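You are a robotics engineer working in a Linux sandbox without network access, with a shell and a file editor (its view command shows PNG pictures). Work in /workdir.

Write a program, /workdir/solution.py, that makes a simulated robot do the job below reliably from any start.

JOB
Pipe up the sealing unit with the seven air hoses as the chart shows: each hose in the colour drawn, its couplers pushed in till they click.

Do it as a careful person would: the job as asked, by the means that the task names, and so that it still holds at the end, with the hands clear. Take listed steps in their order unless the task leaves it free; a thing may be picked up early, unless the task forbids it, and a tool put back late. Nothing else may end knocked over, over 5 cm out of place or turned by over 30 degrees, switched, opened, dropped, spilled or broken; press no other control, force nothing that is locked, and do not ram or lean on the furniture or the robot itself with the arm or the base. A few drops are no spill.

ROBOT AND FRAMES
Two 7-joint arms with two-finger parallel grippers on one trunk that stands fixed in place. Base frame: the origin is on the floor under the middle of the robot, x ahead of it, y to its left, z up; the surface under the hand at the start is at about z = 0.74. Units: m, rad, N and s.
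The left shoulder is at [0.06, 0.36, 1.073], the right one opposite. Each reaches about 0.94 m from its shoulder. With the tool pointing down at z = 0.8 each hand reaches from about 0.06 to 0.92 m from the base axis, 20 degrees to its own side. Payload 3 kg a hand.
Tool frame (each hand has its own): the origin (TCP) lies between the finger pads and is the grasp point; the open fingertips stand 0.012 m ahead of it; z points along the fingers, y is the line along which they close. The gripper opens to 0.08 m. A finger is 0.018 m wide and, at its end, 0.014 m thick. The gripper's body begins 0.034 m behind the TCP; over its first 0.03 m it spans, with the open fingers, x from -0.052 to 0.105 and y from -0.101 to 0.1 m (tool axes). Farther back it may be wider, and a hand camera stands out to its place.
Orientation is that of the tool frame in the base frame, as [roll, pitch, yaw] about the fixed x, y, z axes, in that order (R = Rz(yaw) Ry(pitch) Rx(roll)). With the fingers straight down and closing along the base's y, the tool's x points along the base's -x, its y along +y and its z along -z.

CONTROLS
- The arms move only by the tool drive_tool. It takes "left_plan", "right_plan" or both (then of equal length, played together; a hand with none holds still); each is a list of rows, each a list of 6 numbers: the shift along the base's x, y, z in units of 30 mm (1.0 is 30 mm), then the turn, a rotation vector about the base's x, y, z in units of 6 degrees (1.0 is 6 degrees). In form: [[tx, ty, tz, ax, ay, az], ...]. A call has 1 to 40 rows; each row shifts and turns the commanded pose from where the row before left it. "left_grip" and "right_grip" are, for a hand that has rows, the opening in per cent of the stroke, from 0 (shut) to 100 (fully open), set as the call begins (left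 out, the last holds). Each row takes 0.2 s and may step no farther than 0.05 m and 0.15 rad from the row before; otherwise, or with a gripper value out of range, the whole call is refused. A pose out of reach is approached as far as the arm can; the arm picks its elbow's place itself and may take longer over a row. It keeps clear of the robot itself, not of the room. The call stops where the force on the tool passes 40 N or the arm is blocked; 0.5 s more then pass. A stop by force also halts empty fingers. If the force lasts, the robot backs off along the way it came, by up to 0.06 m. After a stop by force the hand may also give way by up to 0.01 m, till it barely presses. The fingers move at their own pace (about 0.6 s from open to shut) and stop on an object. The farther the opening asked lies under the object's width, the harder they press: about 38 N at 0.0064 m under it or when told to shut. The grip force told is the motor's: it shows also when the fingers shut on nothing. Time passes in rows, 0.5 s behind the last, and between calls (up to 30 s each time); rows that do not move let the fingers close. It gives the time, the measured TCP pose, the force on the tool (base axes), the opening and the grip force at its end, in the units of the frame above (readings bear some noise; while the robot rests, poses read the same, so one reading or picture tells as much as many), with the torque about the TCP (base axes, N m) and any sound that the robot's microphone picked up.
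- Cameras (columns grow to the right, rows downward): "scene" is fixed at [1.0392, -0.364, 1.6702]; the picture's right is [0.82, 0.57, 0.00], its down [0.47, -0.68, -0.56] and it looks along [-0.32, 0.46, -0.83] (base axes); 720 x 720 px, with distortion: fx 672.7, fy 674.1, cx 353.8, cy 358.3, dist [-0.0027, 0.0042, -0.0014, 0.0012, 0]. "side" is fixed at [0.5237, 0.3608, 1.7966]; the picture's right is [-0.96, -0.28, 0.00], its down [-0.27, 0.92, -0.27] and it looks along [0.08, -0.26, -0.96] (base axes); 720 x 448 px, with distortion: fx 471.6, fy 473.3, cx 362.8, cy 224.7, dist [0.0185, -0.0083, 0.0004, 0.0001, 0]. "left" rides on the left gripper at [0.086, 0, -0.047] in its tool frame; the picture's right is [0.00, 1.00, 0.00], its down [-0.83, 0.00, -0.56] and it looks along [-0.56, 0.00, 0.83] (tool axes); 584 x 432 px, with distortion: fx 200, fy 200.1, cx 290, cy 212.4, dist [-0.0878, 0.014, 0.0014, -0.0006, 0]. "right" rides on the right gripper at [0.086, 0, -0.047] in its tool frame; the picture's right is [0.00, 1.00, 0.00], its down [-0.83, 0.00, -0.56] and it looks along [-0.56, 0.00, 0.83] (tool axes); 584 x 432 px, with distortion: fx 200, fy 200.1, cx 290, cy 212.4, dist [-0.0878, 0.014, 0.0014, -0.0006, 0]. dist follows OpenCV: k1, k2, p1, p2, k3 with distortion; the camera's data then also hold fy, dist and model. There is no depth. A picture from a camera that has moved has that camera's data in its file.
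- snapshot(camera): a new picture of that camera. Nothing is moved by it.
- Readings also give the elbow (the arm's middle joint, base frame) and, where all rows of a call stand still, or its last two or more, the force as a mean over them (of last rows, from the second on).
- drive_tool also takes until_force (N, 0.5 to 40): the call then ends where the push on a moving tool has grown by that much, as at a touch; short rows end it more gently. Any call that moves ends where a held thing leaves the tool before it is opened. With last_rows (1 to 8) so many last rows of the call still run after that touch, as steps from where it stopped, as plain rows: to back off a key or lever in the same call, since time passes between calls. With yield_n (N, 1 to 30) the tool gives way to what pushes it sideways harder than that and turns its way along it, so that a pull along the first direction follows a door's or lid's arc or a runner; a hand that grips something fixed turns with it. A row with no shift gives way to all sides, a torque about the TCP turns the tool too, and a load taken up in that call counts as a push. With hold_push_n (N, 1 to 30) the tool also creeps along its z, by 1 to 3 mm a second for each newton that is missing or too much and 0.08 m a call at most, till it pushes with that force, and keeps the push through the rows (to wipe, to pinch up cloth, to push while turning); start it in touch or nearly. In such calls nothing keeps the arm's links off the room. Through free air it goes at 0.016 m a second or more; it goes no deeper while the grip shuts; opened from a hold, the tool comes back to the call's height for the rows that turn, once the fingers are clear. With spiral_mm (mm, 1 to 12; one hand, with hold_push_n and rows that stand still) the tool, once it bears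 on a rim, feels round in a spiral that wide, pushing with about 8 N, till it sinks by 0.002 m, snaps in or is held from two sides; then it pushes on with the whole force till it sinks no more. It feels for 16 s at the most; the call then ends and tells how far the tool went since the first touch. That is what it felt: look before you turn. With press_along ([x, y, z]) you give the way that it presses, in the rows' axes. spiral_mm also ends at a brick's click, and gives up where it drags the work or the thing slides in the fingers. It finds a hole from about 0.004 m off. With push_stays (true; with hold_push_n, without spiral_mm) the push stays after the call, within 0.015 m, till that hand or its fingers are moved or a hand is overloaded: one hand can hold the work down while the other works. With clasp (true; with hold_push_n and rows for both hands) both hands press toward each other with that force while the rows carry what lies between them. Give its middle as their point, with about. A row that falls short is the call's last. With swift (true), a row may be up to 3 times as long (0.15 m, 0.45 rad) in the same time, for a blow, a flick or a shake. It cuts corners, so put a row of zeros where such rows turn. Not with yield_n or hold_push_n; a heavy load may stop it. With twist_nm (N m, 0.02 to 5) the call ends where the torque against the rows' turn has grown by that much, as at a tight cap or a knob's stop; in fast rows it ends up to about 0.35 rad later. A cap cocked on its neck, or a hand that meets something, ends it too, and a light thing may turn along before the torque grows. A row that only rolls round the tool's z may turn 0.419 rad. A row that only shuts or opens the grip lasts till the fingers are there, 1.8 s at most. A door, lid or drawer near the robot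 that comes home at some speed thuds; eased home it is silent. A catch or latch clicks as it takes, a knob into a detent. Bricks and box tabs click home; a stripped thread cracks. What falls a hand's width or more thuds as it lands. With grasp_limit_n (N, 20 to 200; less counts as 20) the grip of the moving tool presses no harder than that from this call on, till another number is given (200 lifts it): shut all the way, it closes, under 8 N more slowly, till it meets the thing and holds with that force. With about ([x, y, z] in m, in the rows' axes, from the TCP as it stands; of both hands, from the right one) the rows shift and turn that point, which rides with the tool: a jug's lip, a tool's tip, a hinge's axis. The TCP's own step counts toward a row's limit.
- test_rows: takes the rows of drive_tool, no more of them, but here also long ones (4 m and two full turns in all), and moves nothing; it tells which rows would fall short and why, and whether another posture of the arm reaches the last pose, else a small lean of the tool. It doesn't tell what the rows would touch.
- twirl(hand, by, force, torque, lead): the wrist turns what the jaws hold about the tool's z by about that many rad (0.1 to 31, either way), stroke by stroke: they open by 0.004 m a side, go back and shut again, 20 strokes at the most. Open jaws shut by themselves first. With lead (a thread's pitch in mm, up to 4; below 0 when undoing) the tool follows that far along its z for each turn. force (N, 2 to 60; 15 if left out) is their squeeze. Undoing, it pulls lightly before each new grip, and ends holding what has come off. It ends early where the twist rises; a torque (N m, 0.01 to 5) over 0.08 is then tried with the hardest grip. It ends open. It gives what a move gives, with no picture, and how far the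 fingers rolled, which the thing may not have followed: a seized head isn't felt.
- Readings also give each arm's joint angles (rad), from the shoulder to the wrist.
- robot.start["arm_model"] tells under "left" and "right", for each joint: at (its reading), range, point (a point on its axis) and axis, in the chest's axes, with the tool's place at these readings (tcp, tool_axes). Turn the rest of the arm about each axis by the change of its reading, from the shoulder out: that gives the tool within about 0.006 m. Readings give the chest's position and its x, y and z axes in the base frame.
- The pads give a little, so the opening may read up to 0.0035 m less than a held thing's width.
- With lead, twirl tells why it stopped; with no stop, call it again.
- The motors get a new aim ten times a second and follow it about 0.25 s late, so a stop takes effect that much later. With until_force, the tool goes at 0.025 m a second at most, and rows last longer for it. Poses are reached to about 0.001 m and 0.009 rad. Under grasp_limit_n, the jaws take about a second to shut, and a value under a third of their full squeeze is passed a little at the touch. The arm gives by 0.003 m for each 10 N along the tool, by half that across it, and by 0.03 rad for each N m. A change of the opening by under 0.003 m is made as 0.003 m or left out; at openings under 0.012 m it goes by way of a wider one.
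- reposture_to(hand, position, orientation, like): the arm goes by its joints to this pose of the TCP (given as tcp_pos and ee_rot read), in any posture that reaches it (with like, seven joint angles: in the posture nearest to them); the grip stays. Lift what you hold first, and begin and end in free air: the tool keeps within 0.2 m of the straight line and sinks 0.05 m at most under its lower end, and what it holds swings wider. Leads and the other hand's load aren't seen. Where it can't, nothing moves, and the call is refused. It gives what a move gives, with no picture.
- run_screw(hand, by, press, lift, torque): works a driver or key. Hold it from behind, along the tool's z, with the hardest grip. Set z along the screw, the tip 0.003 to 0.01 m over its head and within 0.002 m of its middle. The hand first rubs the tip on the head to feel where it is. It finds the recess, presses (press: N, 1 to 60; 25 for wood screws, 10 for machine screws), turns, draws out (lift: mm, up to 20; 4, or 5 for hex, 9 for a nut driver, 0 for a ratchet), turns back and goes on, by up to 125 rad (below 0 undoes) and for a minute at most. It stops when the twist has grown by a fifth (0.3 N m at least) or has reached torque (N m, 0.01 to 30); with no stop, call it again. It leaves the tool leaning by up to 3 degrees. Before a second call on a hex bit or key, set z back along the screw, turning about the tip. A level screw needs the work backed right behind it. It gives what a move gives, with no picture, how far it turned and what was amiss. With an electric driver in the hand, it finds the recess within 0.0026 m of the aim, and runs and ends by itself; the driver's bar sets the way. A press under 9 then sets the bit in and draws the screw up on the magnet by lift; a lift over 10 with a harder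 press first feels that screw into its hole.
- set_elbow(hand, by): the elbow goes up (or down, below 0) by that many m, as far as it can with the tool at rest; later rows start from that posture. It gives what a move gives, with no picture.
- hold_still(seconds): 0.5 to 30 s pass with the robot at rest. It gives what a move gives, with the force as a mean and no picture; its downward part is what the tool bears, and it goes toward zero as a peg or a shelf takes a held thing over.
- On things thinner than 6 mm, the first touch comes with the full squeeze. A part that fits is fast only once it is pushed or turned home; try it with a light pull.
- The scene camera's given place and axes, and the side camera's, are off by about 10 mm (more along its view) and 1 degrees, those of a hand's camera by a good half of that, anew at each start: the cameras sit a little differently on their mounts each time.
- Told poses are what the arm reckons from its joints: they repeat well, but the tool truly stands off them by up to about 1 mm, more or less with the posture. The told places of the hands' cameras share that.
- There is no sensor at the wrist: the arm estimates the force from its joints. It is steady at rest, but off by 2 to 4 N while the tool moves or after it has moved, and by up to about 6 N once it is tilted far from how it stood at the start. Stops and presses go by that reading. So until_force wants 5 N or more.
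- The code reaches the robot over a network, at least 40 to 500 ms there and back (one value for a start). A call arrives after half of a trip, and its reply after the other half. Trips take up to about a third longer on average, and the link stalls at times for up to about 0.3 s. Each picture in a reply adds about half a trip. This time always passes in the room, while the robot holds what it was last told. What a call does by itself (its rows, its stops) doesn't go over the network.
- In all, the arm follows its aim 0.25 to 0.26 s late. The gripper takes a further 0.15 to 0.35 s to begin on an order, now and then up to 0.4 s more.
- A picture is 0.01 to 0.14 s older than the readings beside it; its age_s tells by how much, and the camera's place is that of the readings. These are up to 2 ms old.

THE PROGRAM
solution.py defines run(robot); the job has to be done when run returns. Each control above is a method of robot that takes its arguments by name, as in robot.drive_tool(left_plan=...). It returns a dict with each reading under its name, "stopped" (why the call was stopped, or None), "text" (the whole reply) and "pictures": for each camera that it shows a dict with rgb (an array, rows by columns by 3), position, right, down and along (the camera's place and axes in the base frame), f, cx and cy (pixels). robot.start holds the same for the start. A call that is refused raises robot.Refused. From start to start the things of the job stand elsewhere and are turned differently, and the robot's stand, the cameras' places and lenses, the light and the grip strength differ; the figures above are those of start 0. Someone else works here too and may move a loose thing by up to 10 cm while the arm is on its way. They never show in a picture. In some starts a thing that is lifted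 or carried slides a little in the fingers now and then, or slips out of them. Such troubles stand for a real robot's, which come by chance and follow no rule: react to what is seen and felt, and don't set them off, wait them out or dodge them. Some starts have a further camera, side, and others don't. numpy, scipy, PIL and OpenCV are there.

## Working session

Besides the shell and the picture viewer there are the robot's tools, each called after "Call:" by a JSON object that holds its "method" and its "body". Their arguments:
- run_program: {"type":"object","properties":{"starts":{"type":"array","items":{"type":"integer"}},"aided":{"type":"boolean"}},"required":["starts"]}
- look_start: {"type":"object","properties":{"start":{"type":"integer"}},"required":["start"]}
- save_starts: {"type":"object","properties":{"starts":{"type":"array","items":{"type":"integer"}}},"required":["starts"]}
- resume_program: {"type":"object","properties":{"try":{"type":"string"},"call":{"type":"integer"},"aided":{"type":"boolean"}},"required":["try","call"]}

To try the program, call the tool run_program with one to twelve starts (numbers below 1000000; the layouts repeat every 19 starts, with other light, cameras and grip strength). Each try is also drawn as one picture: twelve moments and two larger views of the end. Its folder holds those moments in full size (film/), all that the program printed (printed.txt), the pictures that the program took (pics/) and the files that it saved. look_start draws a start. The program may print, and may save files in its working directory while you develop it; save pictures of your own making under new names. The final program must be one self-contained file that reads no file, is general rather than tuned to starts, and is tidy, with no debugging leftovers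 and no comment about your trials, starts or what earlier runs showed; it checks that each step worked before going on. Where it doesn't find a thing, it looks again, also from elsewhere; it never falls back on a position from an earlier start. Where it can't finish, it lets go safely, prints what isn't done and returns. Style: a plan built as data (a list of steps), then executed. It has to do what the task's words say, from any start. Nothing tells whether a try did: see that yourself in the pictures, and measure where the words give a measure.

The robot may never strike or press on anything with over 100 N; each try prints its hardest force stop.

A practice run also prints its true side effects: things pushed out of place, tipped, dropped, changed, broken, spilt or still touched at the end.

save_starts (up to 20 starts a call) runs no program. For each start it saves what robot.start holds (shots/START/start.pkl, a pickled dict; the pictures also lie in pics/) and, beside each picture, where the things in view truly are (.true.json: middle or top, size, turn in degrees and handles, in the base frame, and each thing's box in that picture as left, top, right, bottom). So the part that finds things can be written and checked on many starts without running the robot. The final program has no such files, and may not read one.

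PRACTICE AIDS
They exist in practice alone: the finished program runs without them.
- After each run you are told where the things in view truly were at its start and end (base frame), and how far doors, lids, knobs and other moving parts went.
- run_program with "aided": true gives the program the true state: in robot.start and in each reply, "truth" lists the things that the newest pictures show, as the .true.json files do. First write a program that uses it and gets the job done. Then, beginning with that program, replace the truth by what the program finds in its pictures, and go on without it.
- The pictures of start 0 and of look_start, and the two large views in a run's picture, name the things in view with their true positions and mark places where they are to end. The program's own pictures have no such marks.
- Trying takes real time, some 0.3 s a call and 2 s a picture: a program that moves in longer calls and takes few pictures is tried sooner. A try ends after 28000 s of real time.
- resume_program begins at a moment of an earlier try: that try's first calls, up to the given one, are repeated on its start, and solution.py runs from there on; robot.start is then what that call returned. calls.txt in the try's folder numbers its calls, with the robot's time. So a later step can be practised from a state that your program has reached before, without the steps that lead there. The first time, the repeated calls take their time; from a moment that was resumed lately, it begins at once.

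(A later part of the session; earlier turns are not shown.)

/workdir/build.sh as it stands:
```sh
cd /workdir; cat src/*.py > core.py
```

```bash
cd /workdir && sh build.sh && wc -l core.py && cat core.py | sed -n 1,520p
```

```text
1475 core.py
"""Pipe up the sealing unit with its seven air hoses.

Places are given in the unit's frame: the origin lies on the table under the mouth of port 4,
x points into the ports, y along the unit to the left, z up. Angles are in degrees.
"""
import itertools
import re
from dataclasses import dataclass, replace

import cv2
import numpy as np
from scipy import ndimage, optimize
from scipy.spatial.transform import Rotation

# The piping chart.
CHART = (("1", "B2", "black"), ("2", "B1", "blue"), ("3", "A2", "black"), ("4", "A1", "blue"),
         ("5", "T", "yellow"), ("6", "C2", "black"), ("7", "C1", "blue"))

# The unit: the y of its ports, its red buttons, and the x, y and z ranges of its plate and blocks.
PORTS = {"A1": 0.27, "A2": 0.235, "B1": 0.18, "B2": 0.145, "1": 0.09, "2": 0.06, "3": 0.03,
         "4": 0.0, "5": -0.03, "6": -0.06, "7": -0.09, "C1": -0.145, "C2": -0.18, "T": -0.25}
UNEVEN_PORTS = ({"B1", "B2", "1"}, {"7", "C1", "C2"})  # their spacing fits nowhere else nearby
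PORT_HEIGHT = 0.042
BUTTONS = np.array([[0.045, 0.2525], [0.045, 0.1625], [0.045, -0.1625]])
BUTTON_HEIGHT = 0.086
UNIT_ENDS = (-0.275, 0.288)
UNIT_BOXES = (((-0.004, 0.12), (-0.297, 0.307), (0.0, 0.009)),
              ((-0.002, 0.11), UNIT_ENDS, (0.0, 0.09)))

# The table: its rough height in the base frame, and the x and y ranges that are worked in.
TABLE_Z = 0.74
TABLE = ((-0.335, 0.15), (-0.6, 0.6))
LEFTMOST = 0.52  # keeps the wrist off the wall at the table's left end

# The hoses. A coupler's parts: from and to along its axis, radius, and whether it is coloured.
COLOURS = ("black", "blue", "yellow")
HOSE_LENGTH = 0.415
TRACE_STEP = 0.004
MOST_DOUBT = 55.0  # of a traced course that is still taken for a hose
SLEEVE_RADIUS = 0.007
COUPLER_PARTS = ((-0.042, -0.018, 0.002, True), (-0.018, -0.009, 0.0036, False),
                 (-0.009, 0.009, SLEEVE_RADIUS, True), (0.009, 0.017, 0.0065, False),
                 (0.017, 0.025, 0.002, False))
SEATED_GAPS = (0.0245, 0.0295)  # from a port to the ferrule of a coupler that is home

# The robot.
SIDES = {"left": 1, "right": -1}
SHOULDER = np.array([0.06, 0.36, 1.073])
ARM_STRETCH, WRIST_BACK, WRIST_OFFSET = 0.708, 0.207, 0.088
STROKE = 0.08
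PAD_CORNER = np.array([0.0087, 0.0499, 0.0092])
# Sections through a finger, in the tool's frame: z, half width, and y range beyond the opening.
FINGER_SECTIONS = ((0.013, 0.010, -0.003, 0.015), (-0.006, 0.012, -0.003, 0.017),
                   (-0.036, 0.022, 0.008, 0.062))
# The low parts of a hand that grasps at the table: from and to ahead of the TCP, half width.
HAND_PARTS = {"body": (-0.04, 0.028, 0.104), "camera": (-0.12, 0.0, 0.025),
              "box": (0.0, 0.047, 0.03)}

# Handling.
LEAN = 10.0
GRASP_HEIGHT = 0.0146
PINCH_HEIGHT = 0.0136
TRAVEL_HEIGHT = 0.125
HANG_LENGTH, HANG_OFFSET = 0.454, 0.045  # a hose held by a coupler: below and behind the TCP
PUSH_FORCE, PUSH_SAG = 26.0, 2.5  # the push tips the hand forward by about this angle
MOST_MOVES, MOST_SETBACKS = 90, 18

# Looking: poses of the left hand, and x, offset in y and tilt for views of the table.
SEARCH_POSES = ((0.45, 0.4, 0.38, -40, 5), (0.45, 0.18, 0.38, 0, 0), (0.6, 0.25, 0.3, -20, -15))
CALIBRATION_POSES = ((-0.15, 0.24, 0.2, 0, -12), (-0.08, 0.17, 0.16, 0, 0),
                     (-0.05, 0.17, 0.14, 20, 30), (-0.08, 0.2, 0.12, -40, 15))
SURVEY_POSES = ((-0.135, 0.0, -12), (-0.135, 0.06, -12), (-0.09, -0.12, -16),
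                (-0.09, 0.12, -16), (-0.135, -0.06, -12), (-0.2, 0.0, -8))


# ---------------------------------------------------------------- geometry and cameras

def wrap(angle):
    return (angle + 180.0) % 360.0 - 180.0


def heading(yaw):
    angle = np.radians(yaw)
    return np.stack([np.cos(angle), np.sin(angle), 0 * angle], -1)


def bearing(vector):
    return float(np.degrees(np.arctan2(vector[1], vector[0])))


def distance(a, b):
    """Distance as seen from above."""
    return np.linalg.norm(np.asarray(a)[..., :2] - np.asarray(b)[..., :2], axis=-1)


def port_mouth(port):
    return np.array([0.0, PORTS[port], PORT_HEIGHT])


def grid(xs, ys, zs):
    """Points of an axis-parallel plane; one of the three arguments is a single number."""
    return np.stack(np.meshgrid(xs, ys, zs, indexing="ij"), -1).squeeze()


def peak(values):
    """Row and column of the highest value, to a fraction of a cell."""
    inner = values[1:-1, 1:-1]
    i, j = np.add(np.unravel_index(inner.argmax(), inner.shape), 1)
    return [k + np.clip((b - a) / max(4 * m - 2 * a - 2 * b, 1e-9), -1, 1)
            for k, (a, m, b) in ((i, values[i - 1:i + 2, j]), (j, values[i, j - 1:j + 2]))]


class Frame:
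    """The unit's frame as it stands in the base frame."""

    def __init__(self, x=0.0, y=0.0, z=0.0, yaw=0.0):
        self.origin, self.yaw = np.array([x, y, z]), yaw
        self.axes = Rotation.from_euler("z", yaw, degrees=True).as_matrix()

    def from_base(self, point):
        return (np.asarray(point) - self.origin) @ self.axes

    def to_base(self, point):
        return np.asarray(point) @ self.axes.T + self.origin


class View:
    """A picture with its camera's pose in a frame, corrected for the mounting error."""

    def __init__(self, picture, frame=Frame(), mount=np.zeros(6)):
        self.picture, self.frame = picture, frame
        u, _, v = np.linalg.svd(np.array([picture[k] for k in ("right", "down", "along")]).T)
        self.origin = frame.from_base(picture["position"] + u @ v @ mount[:3])
        self.axes = frame.axes.T @ u @ v @ Rotation.from_rotvec(mount[3:]).as_matrix()
        self.focal = np.array([picture["f"], picture.get("fy", picture["f"])])
        self.centre = np.array([picture["cx"], picture["cy"]])
        self.dist = np.array(picture.get("dist", np.zeros(5)), float)

    @property
    def rgb(self):
        return np.asarray(self.picture["rgb"], np.float32)

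    def balanced(self):
        """The picture, scaled in each channel so that the table in front of the unit reads 1."""
        table = self.sample(self.rgb, grid(np.arange(-0.3, -0.02, 0.004),
                                           np.arange(-0.5, 0.5, 0.004), 0.0), np.nan)
        return self.rgb / np.nanmedian(table.reshape(-1, 3), 0)

    def from_tool(self, points):
        """Where points that ride on the camera's hand were when the picture was taken."""
        return self.frame.from_base(self.picture["tcp"] + points @ self.picture["tool"].T)

    def faces(self, points):
        return (np.asarray(points) - self.origin) @ self.axes[:, 2] > 0.01

    def project(self, points):
        local = (np.asarray(points) - self.origin) @ self.axes
        depth = np.maximum(local[..., 2], 1e-3)
        x, y = np.clip(local[..., 0] / depth, -4, 4), np.clip(local[..., 1] / depth, -4, 4)
        k1, k2, p1, p2, k3 = self.dist
        r2 = x * x + y * y
        radial = 1 + r2 * (k1 + r2 * (k2 + r2 * k3))
        bent = np.stack([x * radial + 2 * p1 * x * y + p2 * (r2 + 2 * x * x),
                         y * radial + p1 * (r2 + 2 * y * y) + 2 * p2 * x * y], -1)
        return bent * self.focal + self.centre

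    def rays(self, pixels):
        bent = (np.asarray(pixels, float).reshape(-1, 1, 2) - self.centre) / self.focal
        flat = cv2.undistortPointsIter(bent, np.eye(3), self.dist, None, None, (3, 40, 1e-9))
        return np.c_[flat.reshape(-1, 2), np.ones(len(flat))] @ self.axes.T

    def on_level(self, pixels, z):
        rays = self.rays(pixels)
        return self.origin + rays * ((z - self.origin[2]) / np.minimum(rays[:, 2:], -1e-6))

    def sample(self, image, points, outside=0.0):
        """Values of an image that matches this picture, at a two-dimensional array of points."""
        pixels = self.project(points).astype(np.float32)
        return cv2.remap(image, pixels[..., 0], pixels[..., 1], cv2.INTER_LINEAR,
                         borderValue=(outside,) * 3)


# ---------------------------------------------------------------- finding the unit

def unit_from_buttons(picture):
    """Rough poses (x, y, yaw) of the unit, from the three red buttons on its cylinders."""
    view = View(picture)
    red, green, blue = cv2.split(cv2.GaussianBlur(view.rgb, (0, 0), 0.7))
    mask = (red > 1.7 * green) & (red > 1.7 * blue) & (red > 50)
    _, _, stats, middles = cv2.connectedComponentsWithStats(mask.astype(np.uint8))
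    largest = [i + 1 for i in np.argsort(-stats[1:, 4])[:14] if stats[i + 1, 4] > 10]
    if len(largest) < 3:
        return []
    spots = view.on_level(middles[largest], TABLE_Z + BUTTON_HEIGHT)[:, :2]
    poses = []
    for triple in itertools.combinations(spots[np.argsort(-spots[:, 1])], 3):
        yaw = bearing(triple[0] - triple[2]) - 90
        origins = np.array(triple) - BUTTONS @ Frame(yaw=yaw).axes[:2, :2].T
        if np.abs(origins - origins.mean(0)).max() < 0.02 and abs(yaw) < 45:
            poses.append([*origins.mean(0), yaw])
    return poses


def ring_mean(image, inner, outer):
    span = np.arange(-int(outer), int(outer) + 1)
    radius = np.hypot(*np.meshgrid(span, span))
    kernel = ((radius >= inner) & (radius <= outer)).astype(np.float32)
    return cv2.filter2D(image, -1, kernel / kernel.sum())


def find_ports(view, doubt):
    """Pixels of the open ports (dark holes in brass rings), sought within doubt of their places."""
    cell = 0.0005
    rgb = cv2.GaussianBlur(130 * view.balanced(), (0, 0), 0.5)
    grey = rgb.mean(2)
    brass = (rgb[..., 0] - rgb[..., 2]) / (rgb[..., 0] + rgb[..., 2] + 10)
    ys = np.arange(UNIT_ENDS[0] - doubt, UNIT_ENDS[1] + doubt, cell)
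    zs = PORT_HEIGHT + np.arange(-doubt - 0.01, doubt + 0.01, cell)
    rows = {port: int(round((y - ys[0]) / cell)) for port, y in PORTS.items()}
    slack = int(doubt / cell)
    best = None
    for x in np.arange(-doubt, doubt + 1e-6, 0.004):
        plane = grid(x, ys, zs)
        light, tint = view.sample(grey, plane), view.sample(brass, plane)
        hole = 1 - (cv2.GaussianBlur(light, (0, 0), 3) + 1) / (ring_mean(light, 9, 14) + 1)
        ring = ring_mean(np.clip((tint - 0.01) / 0.12, 0, 1), 9, 14)
        score = np.clip(hole, 0, 0.5) * np.clip(2.5 * ring - 1.5, 0, 1)
        spread = cv2.dilate(score, np.ones((9, 9)))
        comb = cv2.blur(sum(spread[r - slack:r + slack + 1] for r in rows.values()), (9, 9))
        if best is None or comb.max() > best[0]:
            best = (comb.max(), x, score, light, np.unravel_index(comb.argmax(), comb.shape))
    _, x, score, light, (shift, column) = best
    dark = -cv2.GaussianBlur(light, (0, 0), 3)
    found = {}
    for port, row in rows.items():
        top, left = row + shift - slack - 7, max(column - 7, 0)
        window = np.s_[top:top + 15, left:left + 15]
        if score[window].max() > 0.2:
            i, j = peak(dark[window])
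            found[port] = view.project([x, ys[0] + (top + i) * cell, zs[0] + (left + j) * cell])
    return found


def find_pad_corners(pictures):
    """Pixels of the outer tip corners of the open gripper's black pads, from several pictures."""
    brightest = np.max([View(picture).rgb.mean(2) for picture in pictures], 0)
    view, corners = View(pictures[0]), {}
    for side in (1, -1):
        guess = view.project(view.from_tool(PAD_CORNER * [1, side, 1]))
        left, top = np.round(guess).astype(int) - 50
        patch = cv2.GaussianBlur(brightest[top:top + 101, left:left + 101], (0, 0), 0.8)[:, ::side]
        pad, around = np.percentile(patch, [2, 25])
        dark = np.clip((0.5 * (pad + around) - patch) / (0.5 * (around - pad)) + 0.5, 0, 1)
        kernel = np.full((13, 13), -1.0, np.float32)
        kernel[6:, :7] = 0.0
        kernel[7:, :6] = 1.0
        kernel[6, 6] = -0.5
        match = cv2.filter2D(dark.astype(np.float32), -1, kernel)
        if match.max() > 24:
            i, j = peak(match)
            corners[side] = np.array([left + 50 + side * (j - 50), top + i])
    return corners


def calibrate(pictures, frame):
    """Fit the unit's frame and a hand camera's mounting error to the ports and pads it saw."""
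    corners = find_pad_corners(pictures)
    spread = np.r_[0.05, 0.05, 0.01, 5.0, [0.007] * 3, [0.012] * 3,
                   np.tile([0.0003] * 3 + [0.001] * 3, len(pictures))]
    prior = np.r_[frame.origin, frame.yaw, np.zeros(len(spread) - 4)]

    def misfit(scaled, sightings):
        values = prior + scaled * spread
        errors, pads = [], {side: [] for side in corners}
        for picture, ports, jitter in zip(pictures, sightings, values[10:].reshape(-1, 6)):
            view = View(picture, Frame(*values[:4]), values[4:10] + jitter)
            errors += [(view.project(port_mouth(p)) - pixel) / 0.15 for p, pixel in ports.items()]
            view = View(picture, mount=values[4:10])
            for side in corners:
                pads[side].append(view.project(view.from_tool(PAD_CORNER * [1, side, 1])))
        errors += [(np.mean(pads[side], 0) - pixel) / 0.5 for side, pixel in corners.items()]
        return np.concatenate([*errors, scaled])

    scaled = np.zeros(len(spread))
    for doubt in (0.056, 0.012, 0.004):
        values = prior + scaled * spread
        sightings = [find_ports(View(picture, Frame(*values[:4]), values[4:10]), doubt)
                     for picture in pictures]
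        for loss in ("linear", "soft_l1"):
            fit = optimize.least_squares(misfit, scaled, args=(sightings,), loss=loss, f_scale=3,
                                         max_nfev=25)
            scaled = fit.x
    values = prior + scaled * spread
    telling = sum(group <= set(ports) for ports in sightings for group in UNEVEN_PORTS)
    sound = (telling >= 2 and sum(len(ports) >= 4 for ports in sightings) >= 3
             and np.median(np.abs(fit.fun)) < 1.0)
    return Frame(*values[:4]), values[4:10], sound


# ---------------------------------------------------------------- finding hoses and couplers

@dataclass(eq=False)
class Coupler:
    colour: str
    place: np.ndarray
    yaw: float
    score: float = 1.0

    @property
    def tail(self):
        return self.place - 0.02 * heading(self.yaw)

    def overlaps(self, other):
        return distance(self.place, other.place) < 0.012

    def matches(self, other):
        return self.overlaps(other) and abs(wrap(self.yaw - other.yaw)) < 20


def ramp(values, zero, one):
    return np.clip((values - zero) / (one - zero), 0, 1).astype(np.float32)


def smooth(image, weights, sigma):
    """Weighted mean over a wide neighbourhood."""
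    small = (cv2.resize(part, None, fx=0.25, fy=0.25, interpolation=cv2.INTER_AREA)
             for part in (image * weights[..., None], weights))
    sums, counts = (cv2.GaussianBlur(part, (0, 0), sigma / 4) + 1e-3 for part in small)
    return cv2.resize(sums / counts[..., None], image.shape[1::-1])


def classify(shades):
    """How much each pixel looks like each colour and like steel; the table's shade is 1."""
    red, green, blue = cv2.split(shades)
    tint = (blue - red) / (blue + red + 0.25)
    layers = {"blue": ramp(tint, 0.1, 0.32), "yellow": ramp(tint, -0.1, -0.34)}
    plain = 1 - layers["blue"] - layers["yellow"]
    layers["black"] = plain * ramp(green - 1.7 * np.clip(blue - red, 0, 0.1), 0.72, 0.44)
    layers["steel"] = (plain - layers["black"]) * np.maximum(ramp(blue - red, 0.02, 0.08),
                                                             ramp(green, 1.1, 1.3))
    return layers


def coupler_outlines(place, yaw):
    """The two rims of each of a coupler's parts, as an array of parts by points by three."""
    turn = np.linspace(0, 2 * np.pi, 16, endpoint=False)
    rims = [[np.c_[np.full(16, end), radius * np.cos(turn), radius * np.sin(turn)]
             for end in (back, front)] for back, front, radius, _ in COUPLER_PARTS]
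    return Frame(*place, yaw).to_base(np.reshape(rims, (-1, 32, 3)))


def likeness(outlines, eye, to_pixels, colour, steel):
    """How well a coupler with these outlines explains patches of the colour and steel layers."""
    labels = np.zeros(colour.shape, np.uint8)
    pixels = np.round(16 * to_pixels(outlines)).astype(np.int32)
    for part in np.argsort(-np.linalg.norm(outlines.mean(1) - eye, axis=1)):
        cv2.fillConvexPoly(labels, cv2.convexHull(pixels[part]), int(part) + 1, shift=4)
    drawn = labels > 0
    area, coloured, shiny = (np.bincount(labels[drawn] - 1, weights, len(COUPLER_PARTS))
                             for weights in (None, colour[drawn], steel[drawn]))
    gains = np.where([part[3] for part in COUPLER_PARTS], 2 * coloured - area,
                     0.9 * shiny - 0.3 * area - 0.3 * coloured)
    return gains.sum(), gains / (area + 1)


def climb(merit, start, steps, rounds=3):
    """Pattern search for the highest merit."""
    best, values = merit(start), np.array(start, float)
    for scale in 0.5 ** np.arange(rounds):
        for _ in range(6):
            trials = [values + sign * scale * step for step in np.diag(steps) for sign in (1, -1)]
            merits = [merit(trial) for trial in trials]
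            if max(merits) <= best:
                break
            best, values = max(merits), trials[int(np.argmax(merits))]
    return best, values


def looks_seated(view, port):
    """Whether the shiny ferrule of a coupler shows at the right distance before a port."""
    xs = np.arange(-0.06, 0.0, 0.0005)
    strip = grid(xs, PORTS[port] + np.linspace(-0.001, 0.001, 3), PORT_HEIGHT)
    light = ndimage.uniform_filter1d(view.sample(view.balanced().min(2), strip).mean(1), 15)
    contrast = light[16:-16] - (light[:-32] + light[32:]) / 2
    return SEATED_GAPS[0] <= -xs[16 + contrast.argmax()] <= SEATED_GAPS[1]


class TopView:
    """What one picture shows on the table, as layers with a cell for each square millimetre."""

    CORNER = np.array([-0.42, -0.64])
    POINTS = grid(np.arange(-0.42, 0.2, 0.001), np.arange(-0.64, 0.64, 0.001), 0.004)

    def __init__(self, view):
        self.view = view
        shades = view.sample(cv2.GaussianBlur(view.balanced(), (0, 0), 0.5), self.POINTS, 1.0)
        x, y = self.POINTS[..., 0], self.POINTS[..., 1]
        self.seen = (view.sample(self.open_pixels(), self.POINTS) > 0.99) & (x > TABLE[0][0]) & (
            x < TABLE[0][1]) & (y > TABLE[1][0]) & (y < TABLE[1][1])
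        table = smooth(shades, self.seen.astype(np.float32), 30)
        for limit, sigma in ((0.25, 20), (0.12, 12)):
            bare = self.seen & (np.abs(shades / table - 1).max(2) < limit)
            table = smooth(shades, bare.astype(np.float32), sigma)
        flat = shades / table
        sharp = np.abs(cv2.GaussianBlur(flat, (0, 0), 1.2) - cv2.GaussianBlur(flat, (0, 0), 3))
        soft = self.seen & (sharp.max(2) < 0.035) & (flat.min(2) > 0.55) & (np.ptp(flat, 2) < 0.08)
        soft = cv2.erode(soft.astype(np.float32), np.ones((3, 3)))
        self.shades = flat / smooth(flat, soft, 6)
        self.layers = {name: layer * self.seen for name, layer in classify(self.shades).items()}
        self.couplers = [found for colour in COLOURS for found in self.find_couplers(colour)]

    def open_pixels(self):
        """Where the picture shows neither the gripper nor the unit."""
        view, half = self.view, self.view.picture["opening"] / 2
        solids = [grid(xs, ends, zs) for xs, ys, zs in UNIT_BOXES
                  for ends in itertools.pairwise(np.linspace(*ys, 16))]
        for side in (1, -1):
            sections = [view.from_tool(grid([-x, x], side * (half + np.array(ys)), z))
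                        for z, x, *ys in FINGER_SECTIONS]
            solids += [np.array(pair) for pair in itertools.pairwise(sections)]
        mask = np.ones(view.picture["rgb"].shape[:2], np.float32)
        mask[int(view.project(view.from_tool(np.array([0.0, 0.0, -0.028])))[1]):] = 0
        for corners in solids:
            if view.faces(corners).any():
                pixels = np.round(view.project(corners.reshape(-1, 3))).astype(np.int32)
                cv2.fillConvexPoly(mask, cv2.convexHull(pixels), 0)
        return mask

    def cells(self, points):
        """Column and row of the cells that show these points."""
        rays = np.asarray(points) - self.view.origin
        flat = self.view.origin + rays * (0.004 - self.view.origin[2]) / rays[..., 2:]
        return (flat[..., :2] - self.CORNER)[..., ::-1] * 1000

    def find_couplers(self, colour):
        patches = cv2.morphologyEx((cv2.blur(self.layers[colour], (3, 3)) > 0.5).astype(np.uint8),
                                   cv2.MORPH_CLOSE, np.ones((5, 5)))
        depth = cv2.GaussianBlur(cv2.distanceTransform(patches, cv2.DIST_L2, 5), (0, 0), 1.5)
        depth += cv2.GaussianBlur(self.layers["steel"], (0, 0), 8) * 4
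        found = []
        for _ in range(20):
            row, column = np.unravel_index(depth.argmax(), depth.shape)
            if depth[row, column] < 3.8:
                break
            cv2.circle(depth, (int(column), int(row)), 11, 0, -1)
            coupler = self.fit_coupler(colour, row, column)
            if coupler.score > 0.15 and not any(coupler.overlaps(other) for other in found):
                found.append(coupler)
        return found

    def fit_coupler(self, colour, row, column):
        shift = np.array([[2.0, 0, 100 - 2 * column], [0, 2.0, 100 - 2 * row]])
        patches = [cv2.warpAffine(self.layers[name], shift, (201, 201))
                   for name in (colour, "steel")]

        def judge(values):
            return likeness(coupler_outlines([*values[:2], SLEEVE_RADIUS], values[2]),
                            self.view.origin, lambda p: 2 * self.cells(p) + shift[:, 2], *patches)

        def merit(values):
            return judge(values)[0]

        starts = [np.r_[self.POINTS[row, column, :2], yaw] for yaw in range(0, 360, 10)]
        merits = np.array([merit(start) for start in starts])
        tops = np.flatnonzero(merits == ndimage.maximum_filter1d(merits, 7, mode="wrap"))
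        _, values = max((climb(merit, starts[k], [0.001, 0.001, 3.0])
                         for k in tops[np.argsort(-merits[tops])[:2]]), key=lambda fit: fit[0])
        hose, ferrule, sleeve, collar, _ = judge(values)[1]
        return Coupler(colour, np.r_[values[:2], SLEEVE_RADIUS], wrap(values[2]),
                       0.3 * hose + 0.3 * ferrule + 0.5 * sleeve + collar)


@dataclass(eq=False)
class Hose:
    """A hose as followed from one of its couplers; the other is None unless it is seen loose."""
    near: Coupler
    far: Coupler | None
    path: np.ndarray
    doubt: float = 0.0

    def reversed(self):
        """The hose from its other end; an unseen coupler is supposed there, with no score."""
        supposed = Coupler(self.near.colour, 6 * self.path[-1] - 5 * self.path[-2],
                           bearing(self.path[-1] - self.path[-2]), 0.0)
        return Hose(self.far or supposed, self.near, self.path[::-1], self.doubt)

    @property
    def bend(self):
        """1 if the other leg lies on the left of the near coupler, -1 if on its right."""
        steps = np.diff(self.path[len(self.path) // 3:-len(self.path) // 3], axis=0)
        return np.sign(np.cross(steps[:-1], steps[1:])[:, 2].sum())


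class Strand:
    """The likeliest courses of the hose that leaves a coupler, found by beam search."""

    TURNS = np.array([0, 5, -5, 12, -12, 22, -22, 36, -36])

    def __init__(self, coupler, start, evidence, length):
        self.coupler, self.beams = coupler, []
        places = start + np.outer([0, -0.002, 0.002], heading(coupler.yaw + 90)[:2])
        yaws, costs = np.full(3, coupler.yaw + 180.0), np.zeros(3)
        for _ in range(round(length / TRACE_STEP)):
            parents = np.repeat(np.arange(len(yaws)), len(self.TURNS))
            yaws = (yaws[:, None] + self.TURNS).ravel()
            places = places[parents] + TRACE_STEP * heading(yaws)[:, :2]
            costs = ((costs[:, None] + (self.TURNS / 28) ** 2).ravel()
                     + 2 * (1 - Scene.read(evidence, places)) ** 2)
            order = np.argsort(costs)
            keys = np.round(np.c_[places[order] / 0.002, yaws[order] % 360 / 12]) @ [1e5, 1e2, 1]
            kept = order[np.sort(np.unique(keys, return_index=True)[1])[:400]]
            places, yaws, costs = places[kept], yaws[kept], costs[kept]
            self.beams.append((places, yaws, costs, parents[kept]))

    def path(self, level, index):
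        points = []
        for places, _, _, parents in self.beams[level::-1]:
            points.append([*places[index], 0.0])
            index = parents[index]
        return np.array(points[::-1])
```

```bash
cd /workdir && sed -n 520,1000p core.py
```

```text
        return np.array(points[::-1])

    def alone(self):
        return Hose(self.coupler, None, self.path(len(self.beams) - 1, 0))

    def join(self, other):
        """The best hose that the two strands make where they meet halfway."""
        best = (np.inf,)
        for level in round(HOSE_LENGTH / 2 / TRACE_STEP) + np.arange(-8, 8):
            (here, yaws, costs, _), (there, back, more, _) = self.beams[level], other.beams[level]
            gaps = distance(here[:200, None], there[:200]) / 0.003
            kinks = wrap(yaws[:200, None] - back[:200] + 180) / 28
            excess = (2 * (level + 1) * TRACE_STEP - HOSE_LENGTH) / 0.014
            sums = (costs[:200, None] + more[:200] + excess ** 2
                    + np.minimum(gaps ** 2 + kinks ** 2, 12 + gaps))
            best = min(best, (sums.min(), level, *np.unravel_index(sums.argmin(), sums.shape)))
        doubt, level, mine, theirs = best
        return Hose(self.coupler, other.coupler,
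                    np.r_[self.path(level, mine), other.path(level, theirs)[-2::-1]], doubt)


class Scene:
    """Top views joined into one; each cell comes from the view that looks most squarely at it."""

    def __init__(self, views, least_score=0.33):
        self.tops = [TopView(view) for view in views]
        slants = np.array([distance(TopView.POINTS, top.view.origin) / top.view.origin[2]
                           + 9.0 * ~top.seen for top in self.tops])
        self.sources, self.seen = slants.argmin(0), slants.min(0) < 1.8
        self.layers = {name: self.seen * self.sources.choose([t.layers[name] for t in self.tops])
                       for name in COLOURS}
        self.clutter = np.clip(sum(self.layers.values()), 0, 1)
        self.light = self.sources.choose([top.shades @ [0.3, 0.59, 0.11] for top in self.tops])
        self.couplers = []
        for found in sorted((c for top in self.tops for c in top.couplers), key=lambda c: -c.score):
            if found.score > least_score and not any(found.overlaps(c) for c in self.couplers):
                self.couplers.append(found)

    @staticmethod
    def cells(points):
        cells = (np.asarray(points)[..., :2] - TopView.CORNER) * 1000
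        return np.round(cells[..., ::-1]).astype(np.int32)

    @staticmethod
    def read(layer, points):
        cells = (np.asarray(points)[..., :2] - TopView.CORNER) * 1000
        return ndimage.map_coordinates(layer, np.moveaxis(np.atleast_2d(cells), -1, 0), order=1,
                                       mode="nearest")

    def source(self, point):
        """The top view from which the scene has the cell at this point."""
        column, row = self.cells(point)
        return self.tops[self.sources[row, column]]

    def paint(self, layer, coupler, value, width):
        ends = [coupler.place + along * heading(coupler.yaw) for along in (-0.008, 0.016)]
        cv2.line(layer, *self.cells(ends).tolist(), value, width)

    def evidence(self, colour):
        """How likely each cell lies on a hose of this colour; hidden cells count as undecided."""
        own = ramp(cv2.GaussianBlur(self.layers[colour], (0, 0), 1.2), 0.05,
                   0.4 if colour == "yellow" else 0.65)
        x, y = TopView.POINTS[..., 0], TopView.POINTS[..., 1]
        on_unit = (x > 0.0) & (y > UNIT_ENDS[0]) & (y < UNIT_ENDS[1])
        hidden = np.maximum(self.clutter - self.layers[colour], ~self.seen)
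        hidden[on_unit] *= 0.3
        evidence = np.maximum(own, 0.6 * cv2.dilate(hidden, np.ones((5, 5))))
        for coupler in self.couplers:
            self.paint(evidence, coupler, 0.5, 17)
        return evidence

    def obstacles(self, hose):
        """What lies on the table besides this hose and its near coupler; couplers count most."""
        layer = ramp(self.clutter, 0.3, 0.7)
        cv2.polylines(layer, [self.cells(hose.path)], False, 0, 8)
        for coupler in self.couplers:
            cells = self.source(coupler.place).cells(coupler_outlines(coupler.place, coupler.yaw))
            hull = cv2.convexHull(np.round(cells[1:]).astype(np.int32).reshape(-1, 2))
            cv2.fillConvexPoly(layer, hull, 0)
            cv2.polylines(layer, [hull], True, 0, 5)
        for coupler in self.couplers:
            if coupler is not hose.near:
                self.paint(layer, coupler, 3, 13)
        return np.where(self.seen, layer, np.float32(0.08))

    def lies_under(self, hose, other):
        """How surely a hose lies under another, going by the brightness where they cross."""
        mine, theirs = (cv2.polylines(np.zeros(self.seen.shape, np.uint8), [self.cells(each.path)],
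                                      False, 1, lineType=4) > 0 for each in (hose, other))
        if other.near in (hose.near, hose.far) or not np.any(mine & theirs):
            return 0.0
        if other.near.colour == hose.near.colour:
            return 0.5
        own, crossed, both = (np.median(self.light[at]) for at in (mine, theirs, mine & theirs))
        darker_on_top = both < 0.62 * min(own, crossed) + 0.38 * max(own, crossed)
        return float(darker_on_top == (crossed < own))

    def strand(self, coupler, length=0.6 * HOSE_LENGTH):
        start = coupler.tail[:2]
        if coupler.place[2] > 2 * SLEEVE_RADIUS:
            start = TopView.CORNER + self.source(start).cells(coupler.tail)[::-1] / 1000
        return Strand(coupler, start, self.evidence(coupler.colour), length)

    def set_aside(self, one, other):
        """Let the hose between two plugged couplers count as mere clutter."""
        hose = self.strand(one).join(self.strand(other))
        if hose.doubt < MOST_DOUBT:
            cv2.polylines(self.layers[one.colour], [self.cells(hose.path)], False, 0, 7)

    def hoses(self, earlier, plugged=()):
        """The hoses on the loose and the given plugged couplers, as followed from either end.

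        A coupler that has not moved since the earlier hoses were seen is hardly on a plugged hose,
        and between two such couplers the earlier course counts where the present one is unclear.
        """
        strands = [self.strand(coupler, 1.06 * HOSE_LENGTH) for coupler in plugged]
        strands += [self.strand(coupler) for coupler in self.couplers]
        joined = [a.join(b) for a, b in itertools.combinations(strands, 2)
                  if a.coupler.colour == b.coupler.colour]
        for hose, old in itertools.product(joined, earlier):
            if hose.far.matches(old.near) and hose.near in plugged:
                hose.doubt += 35
            elif hose.near.matches(old.near) and old.far and hose.far.matches(old.far):
                if hose.doubt > old.doubt + 6:
                    hose.path, hose.doubt = old.path, old.doubt
        hoses, taken = [], set()
        for hose in sorted(joined, key=lambda hose: hose.doubt):
            if hose.doubt < MOST_DOUBT and not taken & {hose.near, hose.far}:
                hoses += [hose, hose.reversed()]
                taken |= {hose.near, hose.far}
        return hoses + [strand.alone() for strand in strands if strand.coupler not in taken]


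# ---------------------------------------------------------------- moving an arm

def tool_turn(yaw, tilt):
    """Fingers down, camera at the back when facing along yaw, leaning back by tilt."""
    return Rotation.from_euler("ZY", [yaw, 180 - tilt], degrees=True)


def before_port(port, gap, lift=0.0):
    """The pose in which a held coupler lines up with a port, the TCP that far from its mouth."""
    return np.array([-gap, PORTS[port], PORT_HEIGHT + GRASP_HEIGHT - SLEEVE_RADIUS + lift, 0, LEAN])


class Arm:
    """One arm. Its poses are (x, y, z, yaw, tilt); the yaw counts on past a half turn."""

    def __init__(self, robot, hand, sounds):
        self.robot, self.hand, self.side, self.sounds = robot, hand, SIDES[hand], sounds
        self.reading, self.pose, self.mount = robot.start, np.zeros(5), np.zeros(6)
        rolls = self.side * np.degrees(robot.start["arm_model"][hand]["range"][-1])
        self.wrist_range = np.sort(rolls) + [10, -10]
        self.refer_to(Frame(z=TABLE_Z))

    def read(self, name):
        return np.array(self.reading[f"{self.hand}_{name}"])

    def refer_to(self, frame):
        self.frame = frame
        self.shoulder = frame.from_base(SHOULDER * [1, self.side, 1])
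        self.pose = self.measured()

    def measured(self):
        axes = self.frame.axes.T @ Rotation.from_euler("xyz", self.read("ee_rot")).as_matrix()
        yaw = self.pose[3] + wrap(bearing(-axes[:, 0]) - self.pose[3])
        tilt = -np.degrees(np.arcsin(axes[2, 0]))
        return np.r_[self.frame.from_base(self.read("tcp_pos")), yaw, tilt]

    def wrist_yaw(self, place, yaw):
        """The count of this yaw that lies nearest to the middle of the wrist's range."""
        middle = bearing(place[:2] - self.shoulder[:2]) + self.wrist_range.mean()
        return middle + wrap(yaw - middle)

    def reaches(self, *poses):
        x, y, z, yaw, tilt = np.array(poses, float).T
        lean = np.radians(tilt)[:, None]
        along = heading(yaw) * np.sin(lean) - [0, 0, 1] * np.cos(lean)
        wrist = np.c_[x, y, z] - WRIST_BACK * along - self.shoulder
        axial = (wrist * along).sum(1)
        stretch = np.hypot(axial, np.sqrt((wrist ** 2).sum(1) - axial ** 2) - WRIST_OFFSET)
        roll = yaw - np.degrees(np.arctan2(wrist[:, 1], wrist[:, 0]))
        return bool(np.all((stretch < ARM_STRETCH) & (stretch > 0.21)
                           & (self.side * y > -0.25) & (y < LEFTMOST)
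                           & (roll > self.wrist_range[0]) & (roll < self.wrist_range[1])))

    def serves(self, port):
        return self.reaches(before_port(port, 0.008))

    def listen(self, reply):
        for line in reply["text"].splitlines():
            if line.startswith("heard"):
                self.sounds.update(re.findall(r"[a-z]+", line))
        return reply

    def call(self, control, **arguments):
        """Use one of the robot's controls; tell why the call stopped, if it did."""
        try:
            self.reading = self.listen(control(**arguments))
        except self.robot.Refused as refusal:
            return f"refused: {refusal}"
        return self.reading["stopped"]

    def send(self, rows, opening, options):
        options = {**options, f"{self.hand}_plan": np.array(rows).tolist()}
        if opening is not None:
            options[f"{self.hand}_grip"] = 100 * min(opening / STROKE, 1.0)
        return self.call(self.robot.drive_tool, **options)

    def raise_elbow(self):
        """Bring an elbow that has swung to one side back up, with the tool at rest."""
        aside = heading(bearing(self.pose[:3] - self.shoulder) + 90)
        if abs((self.frame.from_base(self.read("elbow")) - self.shoulder) @ aside) > 0.09:
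            self.call(self.robot.set_elbow, hand=self.hand, by=0.3)

    def untwist(self, most=0.5):
        """In free air, undo the twist (rad) that the upper arm gathers from move to move."""
        first, _, twist, elbow, _, wrist, last = self.read("joint angles")
        if abs(twist) > most:
            self.call(self.robot.reposture_to, hand=self.hand,
                      position=self.read("tcp_pos").tolist(),
                      orientation=self.read("ee_rot").tolist(),
                      like=[first + twist, 0.0, 0.0, elbow, 0.0, wrist, last])

    def nudge(self, shift, rows=1, opening=None, **options):
        """Shift the tool's aim along the base's axes."""
        self.send([[*np.divide(shift, 0.03 * rows), 0, 0, 0]] * rows, opening, options)
        self.pose = self.measured()

    def press(self, rise=0.0, **options):
        """Push toward the unit while the aim rises by so much; tell whether something clicked."""
        self.sounds.discard("snap")
        self.nudge([0, 0, rise], 4, hold_push_n=PUSH_FORCE,
                   press_along=self.frame.axes[:, 0].tolist(), **options)
        return "snap" in self.sounds

    def relax(self):
        """Give way until the tool hardly pushes."""
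        for _ in range(4):
            if np.linalg.norm(self.read("ft_force")) > 5:
                self.nudge(0.0002 * self.read("ft_force"))

    def drive(self, poses, opening=None, **options):
        """Go through the poses, one a row; tell why the call stopped, if it did.

        The rows count from the measured pose, which makes up for the arm's sag.
        """
        last, rows = (self.read("tcp_pos"), Rotation.from_euler("xyz", self.read("ee_rot"))), []
        for pose in poses:
            aim = self.frame.to_base(pose[:3]), tool_turn(pose[3] + self.frame.yaw, pose[4])
            rows.append([*(aim[0] - last[0]) / 0.03,
                         *(aim[1] * last[1].inv()).as_rotvec(degrees=True) / 6])
            last = aim
        stopped = self.send(rows, opening, options)
        self.pose = np.array(poses[-1], float)
        gaps = np.array(poses) - self.measured()
        gaps = np.linalg.norm(gaps[:, :3], axis=1) + 0.002 * np.abs(wrap(gaps[:, 3:])).sum(1)
        if not stopped and gaps[-1] > 0.02:
            stopped = f"the {self.hand} arm fell short"
        if stopped:
            self.pose = poses[gaps.argmin()]
            self.pose = self.measured()
        return stopped

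    def move(self, *waypoints, step=0.04, ease=3, opening=None, **options):
        """Go along straight lines through the waypoints, with eased ends and corners."""
        path = np.array([self.pose, *waypoints], float)
        legs = np.diff(path, axis=0)
        marks = np.r_[0, np.cumsum(np.maximum(np.linalg.norm(legs[:, :3], axis=1) / step,
                                              np.linalg.norm(legs[:, 3:], axis=1) / 7.5))]
        calls = int(marks[-1] // (38 - ease)) + 1
        for first, last in itertools.pairwise(np.linspace(0, marks[-1], calls + 1)):
            ticks = np.pad(np.linspace(first, last, int(last - first) + 2), ease - 1, "edge")
            poses = np.array([np.convolve(np.interp(ticks, marks, values), np.ones(ease) / ease,
                                          "valid") for values in path.T]).T
            if self.pose[2] > 0.08:
                self.raise_elbow()
            stopped = self.drive(poses[1:], opening, **options)
            if stopped:
                return stopped
        return None

    def shift(self, x=0.0, y=0.0, z=0.0, **options):
        return self.move(self.pose + [x, y, z, 0, 0], **options)

    def settle(self):
        if np.linalg.norm((self.pose - self.measured())[:3]) > 0.0007:
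            self.drive([self.pose])

    def set_opening(self, opening):
        self.nudge([0, 0, 0], opening=opening)
        return float(self.read("gripper_width"))

    def snapshot(self):
        return {**self.listen(self.robot.snapshot(camera=self.hand))["pictures"][self.hand],
                "tcp": self.read("tcp_pos"), "opening": self.read("gripper_width"),
                "tool": Rotation.from_euler("xyz", self.read("ee_rot")).as_matrix()}

    def look(self):
        return View(self.snapshot(), self.frame, self.mount)


# ---------------------------------------------------------------- planning moves

@dataclass(eq=False)
class Hold:
    """A way to take a hose: by its near coupler, or pinched at a point of its path."""
    cost: float
    arm: Arm
    hose: Hose
    pose: np.ndarray
    opening: float
    point: int | None = None


@dataclass(eq=False)
class Leg:
    """A part of the way, with the length of a row and the number of rows that ease it."""
    waypoints: list
    step: float = 0.04
    ease: int = 3


@dataclass(eq=False)
class Move:
    """Take a hose, carry it along the legs, and plug it into the port or, with none, let go."""
    cost: float
    choices: "Choices"
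    hold: Hold
    legs: list
    landing: np.ndarray
    port: str | None = None

    def dearer(self, extra):
        return replace(self, cost=self.cost + extra)


def cheapest(options):
    return min(filter(None, options), key=lambda option: option.cost, default=None)


def pose_at(place, z, yaw):
    return np.array([place[0], place[1], z, yaw, LEAN])


def turned(points, yaw):
    return np.asarray(points)[..., :2] @ heading(np.array([yaw, yaw + 90]))


def rectangle(place, yaw, back, front, half_width, spacing):
    """Rows of points, from back to front, that fill a rectangle turned to this yaw."""
    ahead = np.linspace(back, front, round((front - back) / spacing) + 1)
    aside = np.linspace(-half_width, half_width, round(2 * half_width / spacing) + 1)
    return place[:3] + turned(grid(ahead, aside, 0.0), yaw)


def hand_fits(place, yaw, plugged):
    """Whether a hand can reach the table here without meeting the unit or a plugged coupler."""
    for name, part in HAND_PARTS.items():
        x, y, _ = rectangle(place, yaw, *part, 0.008).T
        if np.any((x > -0.004) & (y > UNIT_ENDS[0] - 0.006) & (y < UNIT_ENDS[1] + 0.006)):
            return False
        if name != "box" and any(np.any((x > -0.03) & (abs(y - PORTS[port]) < 0.009))
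                                 for port in plugged):
            return False
    x, y, _ = rectangle(place, yaw, -0.012, 0.012, 0.028, 0.008).T
    (front, _), (right, left), _ = UNIT_BOXES[0]
    return not np.any((x > front - 0.004) & (y > right) & (y < left))


def on_table(points, margin):
    """Whether all the points lie on the table in front of the unit."""
    x, y = np.atleast_2d(points)[:, :2].T
    return np.all((x > TABLE[0][0] + margin) & (x < -margin) & (abs(y) < TABLE[1][1] - 0.1))


def under_loop(place, ports):
    """How surely the hose between these ports will hang over a place."""
    low, high = sorted(PORTS[port] for port in ports)
    return float(ramp(max(low - place[1], place[1] - high, -0.25 - place[0]), 0.05, 0.0))


class Choices:
    """The ways to handle one hose of a scene, each with a cost that stands for its risk."""

    def __init__(self, fitter, scene, hose, anchor=None):
        self.arms, self.plugged, self.shunned = fitter.arms, fitter.plugged, list(fitter.shunned)
        self.scene, self.hose, self.anchor = scene, hose, anchor
        self.obstacles = scene.obstacles(hose)
        self.surroundings = cv2.blur(np.minimum(self.obstacles, 1), (45, 45))
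        others = self.obstacles.copy()
        if hose.far:
            scene.paint(others, hose.far, 0, 19)
        self.crowding = 20 * cv2.blur(cv2.blur(others, (65, 65)), (65, 65))

    def burden(self, loose):
        """The cost of drawing the hose out from under others; loose ones may be dragged along."""
        path = self.hose.path
        over = Scene.read(self.scene.clutter - self.scene.layers[self.hose.near.colour], path)
        beside = Scene.read(cv2.dilate(np.minimum(self.obstacles, 1), np.ones((13, 13))), path)
        weights = np.where(np.arange(len(path)) * TRACE_STEP < 0.06, 2.5, 1.0)
        ridden = max(self.scene.lies_under(self.hose, other) for other in loose)
        return (min(float(weights @ (0.25 * ramp(over, 0.3, 0.7) + 0.015 * beside)), 2.0)
                + ridden * (2 + 3 * ramp(path[:, 0].min(), -0.18, -0.28)))

    def hold_at(self, arm, place, yaw, opening, cost, point=None):
        pose = pose_at(place, PINCH_HEIGHT if point else GRASP_HEIGHT, arm.wrist_yaw(place, yaw))
        if not arm.reaches(pose) or not hand_fits(pose, yaw, self.plugged):
            return None

        def met(back, front, half_width):
            return Scene.read(self.obstacles, rectangle(pose, yaw, back, front, half_width, 0.0015))

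        under_fingers = met(-0.01, 0.013, opening / 2 + 0.016).mean()
        under_camera = met(-0.11, -0.08, 0.018).mean()
        between_jaws = met(-0.01, 0.012, opening / 2 + 0.003).clip(0, 1).max(1).mean()
        through_jaws = min(met(*span, opening / 2 + 0.006).clip(0, 1).max(1).mean()
                           for span in ((-0.036, -0.022), (0.022, 0.036)))
        cost += (25 * under_fingers + 0.3 * under_camera + 4 * between_jaws + 3 * through_jaws
                 + 2 * Scene.read(self.surroundings, pose)[0]
                 + 1.5 * sum(distance(pose, place) < 0.018 for place in self.shunned))
        return Hold(cost + abs(pose[3]) / 900, arm, self.hose, pose, opening, point)

    def grasp(self, arm):
        """The best hold on the coupler's sleeve; closing fingers take up some skew."""
        coupler = self.hose.near
        return cheapest(self.hold_at(arm, coupler.place, coupler.yaw + skew,
                                     0.022 + 0.00022 * abs(skew), (skew / 26) ** 2)
                        for skew in range(-24, 25, 8) if coupler.score)

    def pinch(self, arm):
        """The best hold on the hose: near the coupler if it is plugged in, else at its middle."""
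        path, holds = self.hose.path, []
        favoured = 0.04 if self.anchor else HOSE_LENGTH / 2
        own = cv2.dilate(self.scene.layers[self.hose.near.colour], np.ones((3, 3)))
        for point in range(5, min(len(path) - 3, round(0.58 * HOSE_LENGTH / TRACE_STEP))):
            if Scene.read(own, path[point - 2:point + 3]).min() < 0.35:
                continue
            nearby = path[max(point - 7, 0):point + 8] - path[point]
            for flip, skew in itertools.product((0, 180), (0, 20, -20, 40, -40, 55, -55)):
                yaw = bearing(path[point + 3] - path[point - 3]) + flip + skew
                between = nearby[np.abs(nearby @ heading(yaw)) < 0.0125]
                opening = max(0.011 + 2 * np.abs(between @ heading(yaw + 90)).max(), 0.014)
                cost = 6 * abs(point * TRACE_STEP - favoured) + (skew / 40) ** 2
                holds.append(self.hold_at(arm, path[point], yaw, opening, cost, point))
        return cheapest(holds)

    def takers(self, place, yaw, ports):
        """The arms that could take a coupler that lies about so to one of the ports."""
        return [arm for arm in self.arms if any(arm.serves(port) for port in ports)
                and arm.reaches(pose_at(place + [0.02, -0.03 * arm.side, 0], GRASP_HEIGHT,
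                                        arm.wrist_yaw(place, yaw)))]

    def slack(self, places):
        """The length that a plugged hose has to spare with its free end at these places."""
        root = port_mouth(self.anchor) + [-0.036, 0, 0.01]
        return HOSE_LENGTH - np.linalg.norm(np.array(places)[:, :3] - root, axis=1).max()

    def allows(self, hold, *poses):
        """Whether the arm and, if it is plugged in, the hose are long enough for the poses."""
        needed = 0.06 + hold.point * TRACE_STEP if hold.point else 0.03
        return (not self.anchor or self.slack(poses) > needed) and hold.arm.reaches(*poses)

    def hanging(self, hold, foot, over, length):
        """Legs that lift the hose above foot and bring it to touch the table below a pose.

        It leaves and meets the table slowly, and is eased for one period, so as not to swing.
        """
        lifted = pose_at(np.clip(foot, [-0.24, -1, 0], [-0.08, 1, 0]), over[2], over[3])
        lifted = next(pose for pose in np.linspace(lifted, over, 21) if self.allows(hold, pose))
        nearly, clear = (pose_at(lifted, max(length + z, 0.1), over[3]) for z in (-0.06, 0.015))
        return [Leg([hold.pose + [0, 0, 0.06, 0, 0], nearly]), Leg([clear], 0.004, 1),
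                Leg([lifted, over, pose_at(over, length + 0.022, over[3])], 0.04,
                    round(10 * np.sqrt(length))),
                Leg([pose_at(over, length - 0.018, over[3])], 0.003, 1)]

    def first_end(self, hold, port, mate):
        """The move to a port that lays the hose in two stretches, with its far end in the open."""
        root, ahead = np.array([-0.03, PORTS[port], 0.0]), np.array([HANG_OFFSET, 0, 0])
        options = []
        for side, x, aside in itertools.product((1, -1), (-0.16, -0.19, -0.22, -0.25),
```

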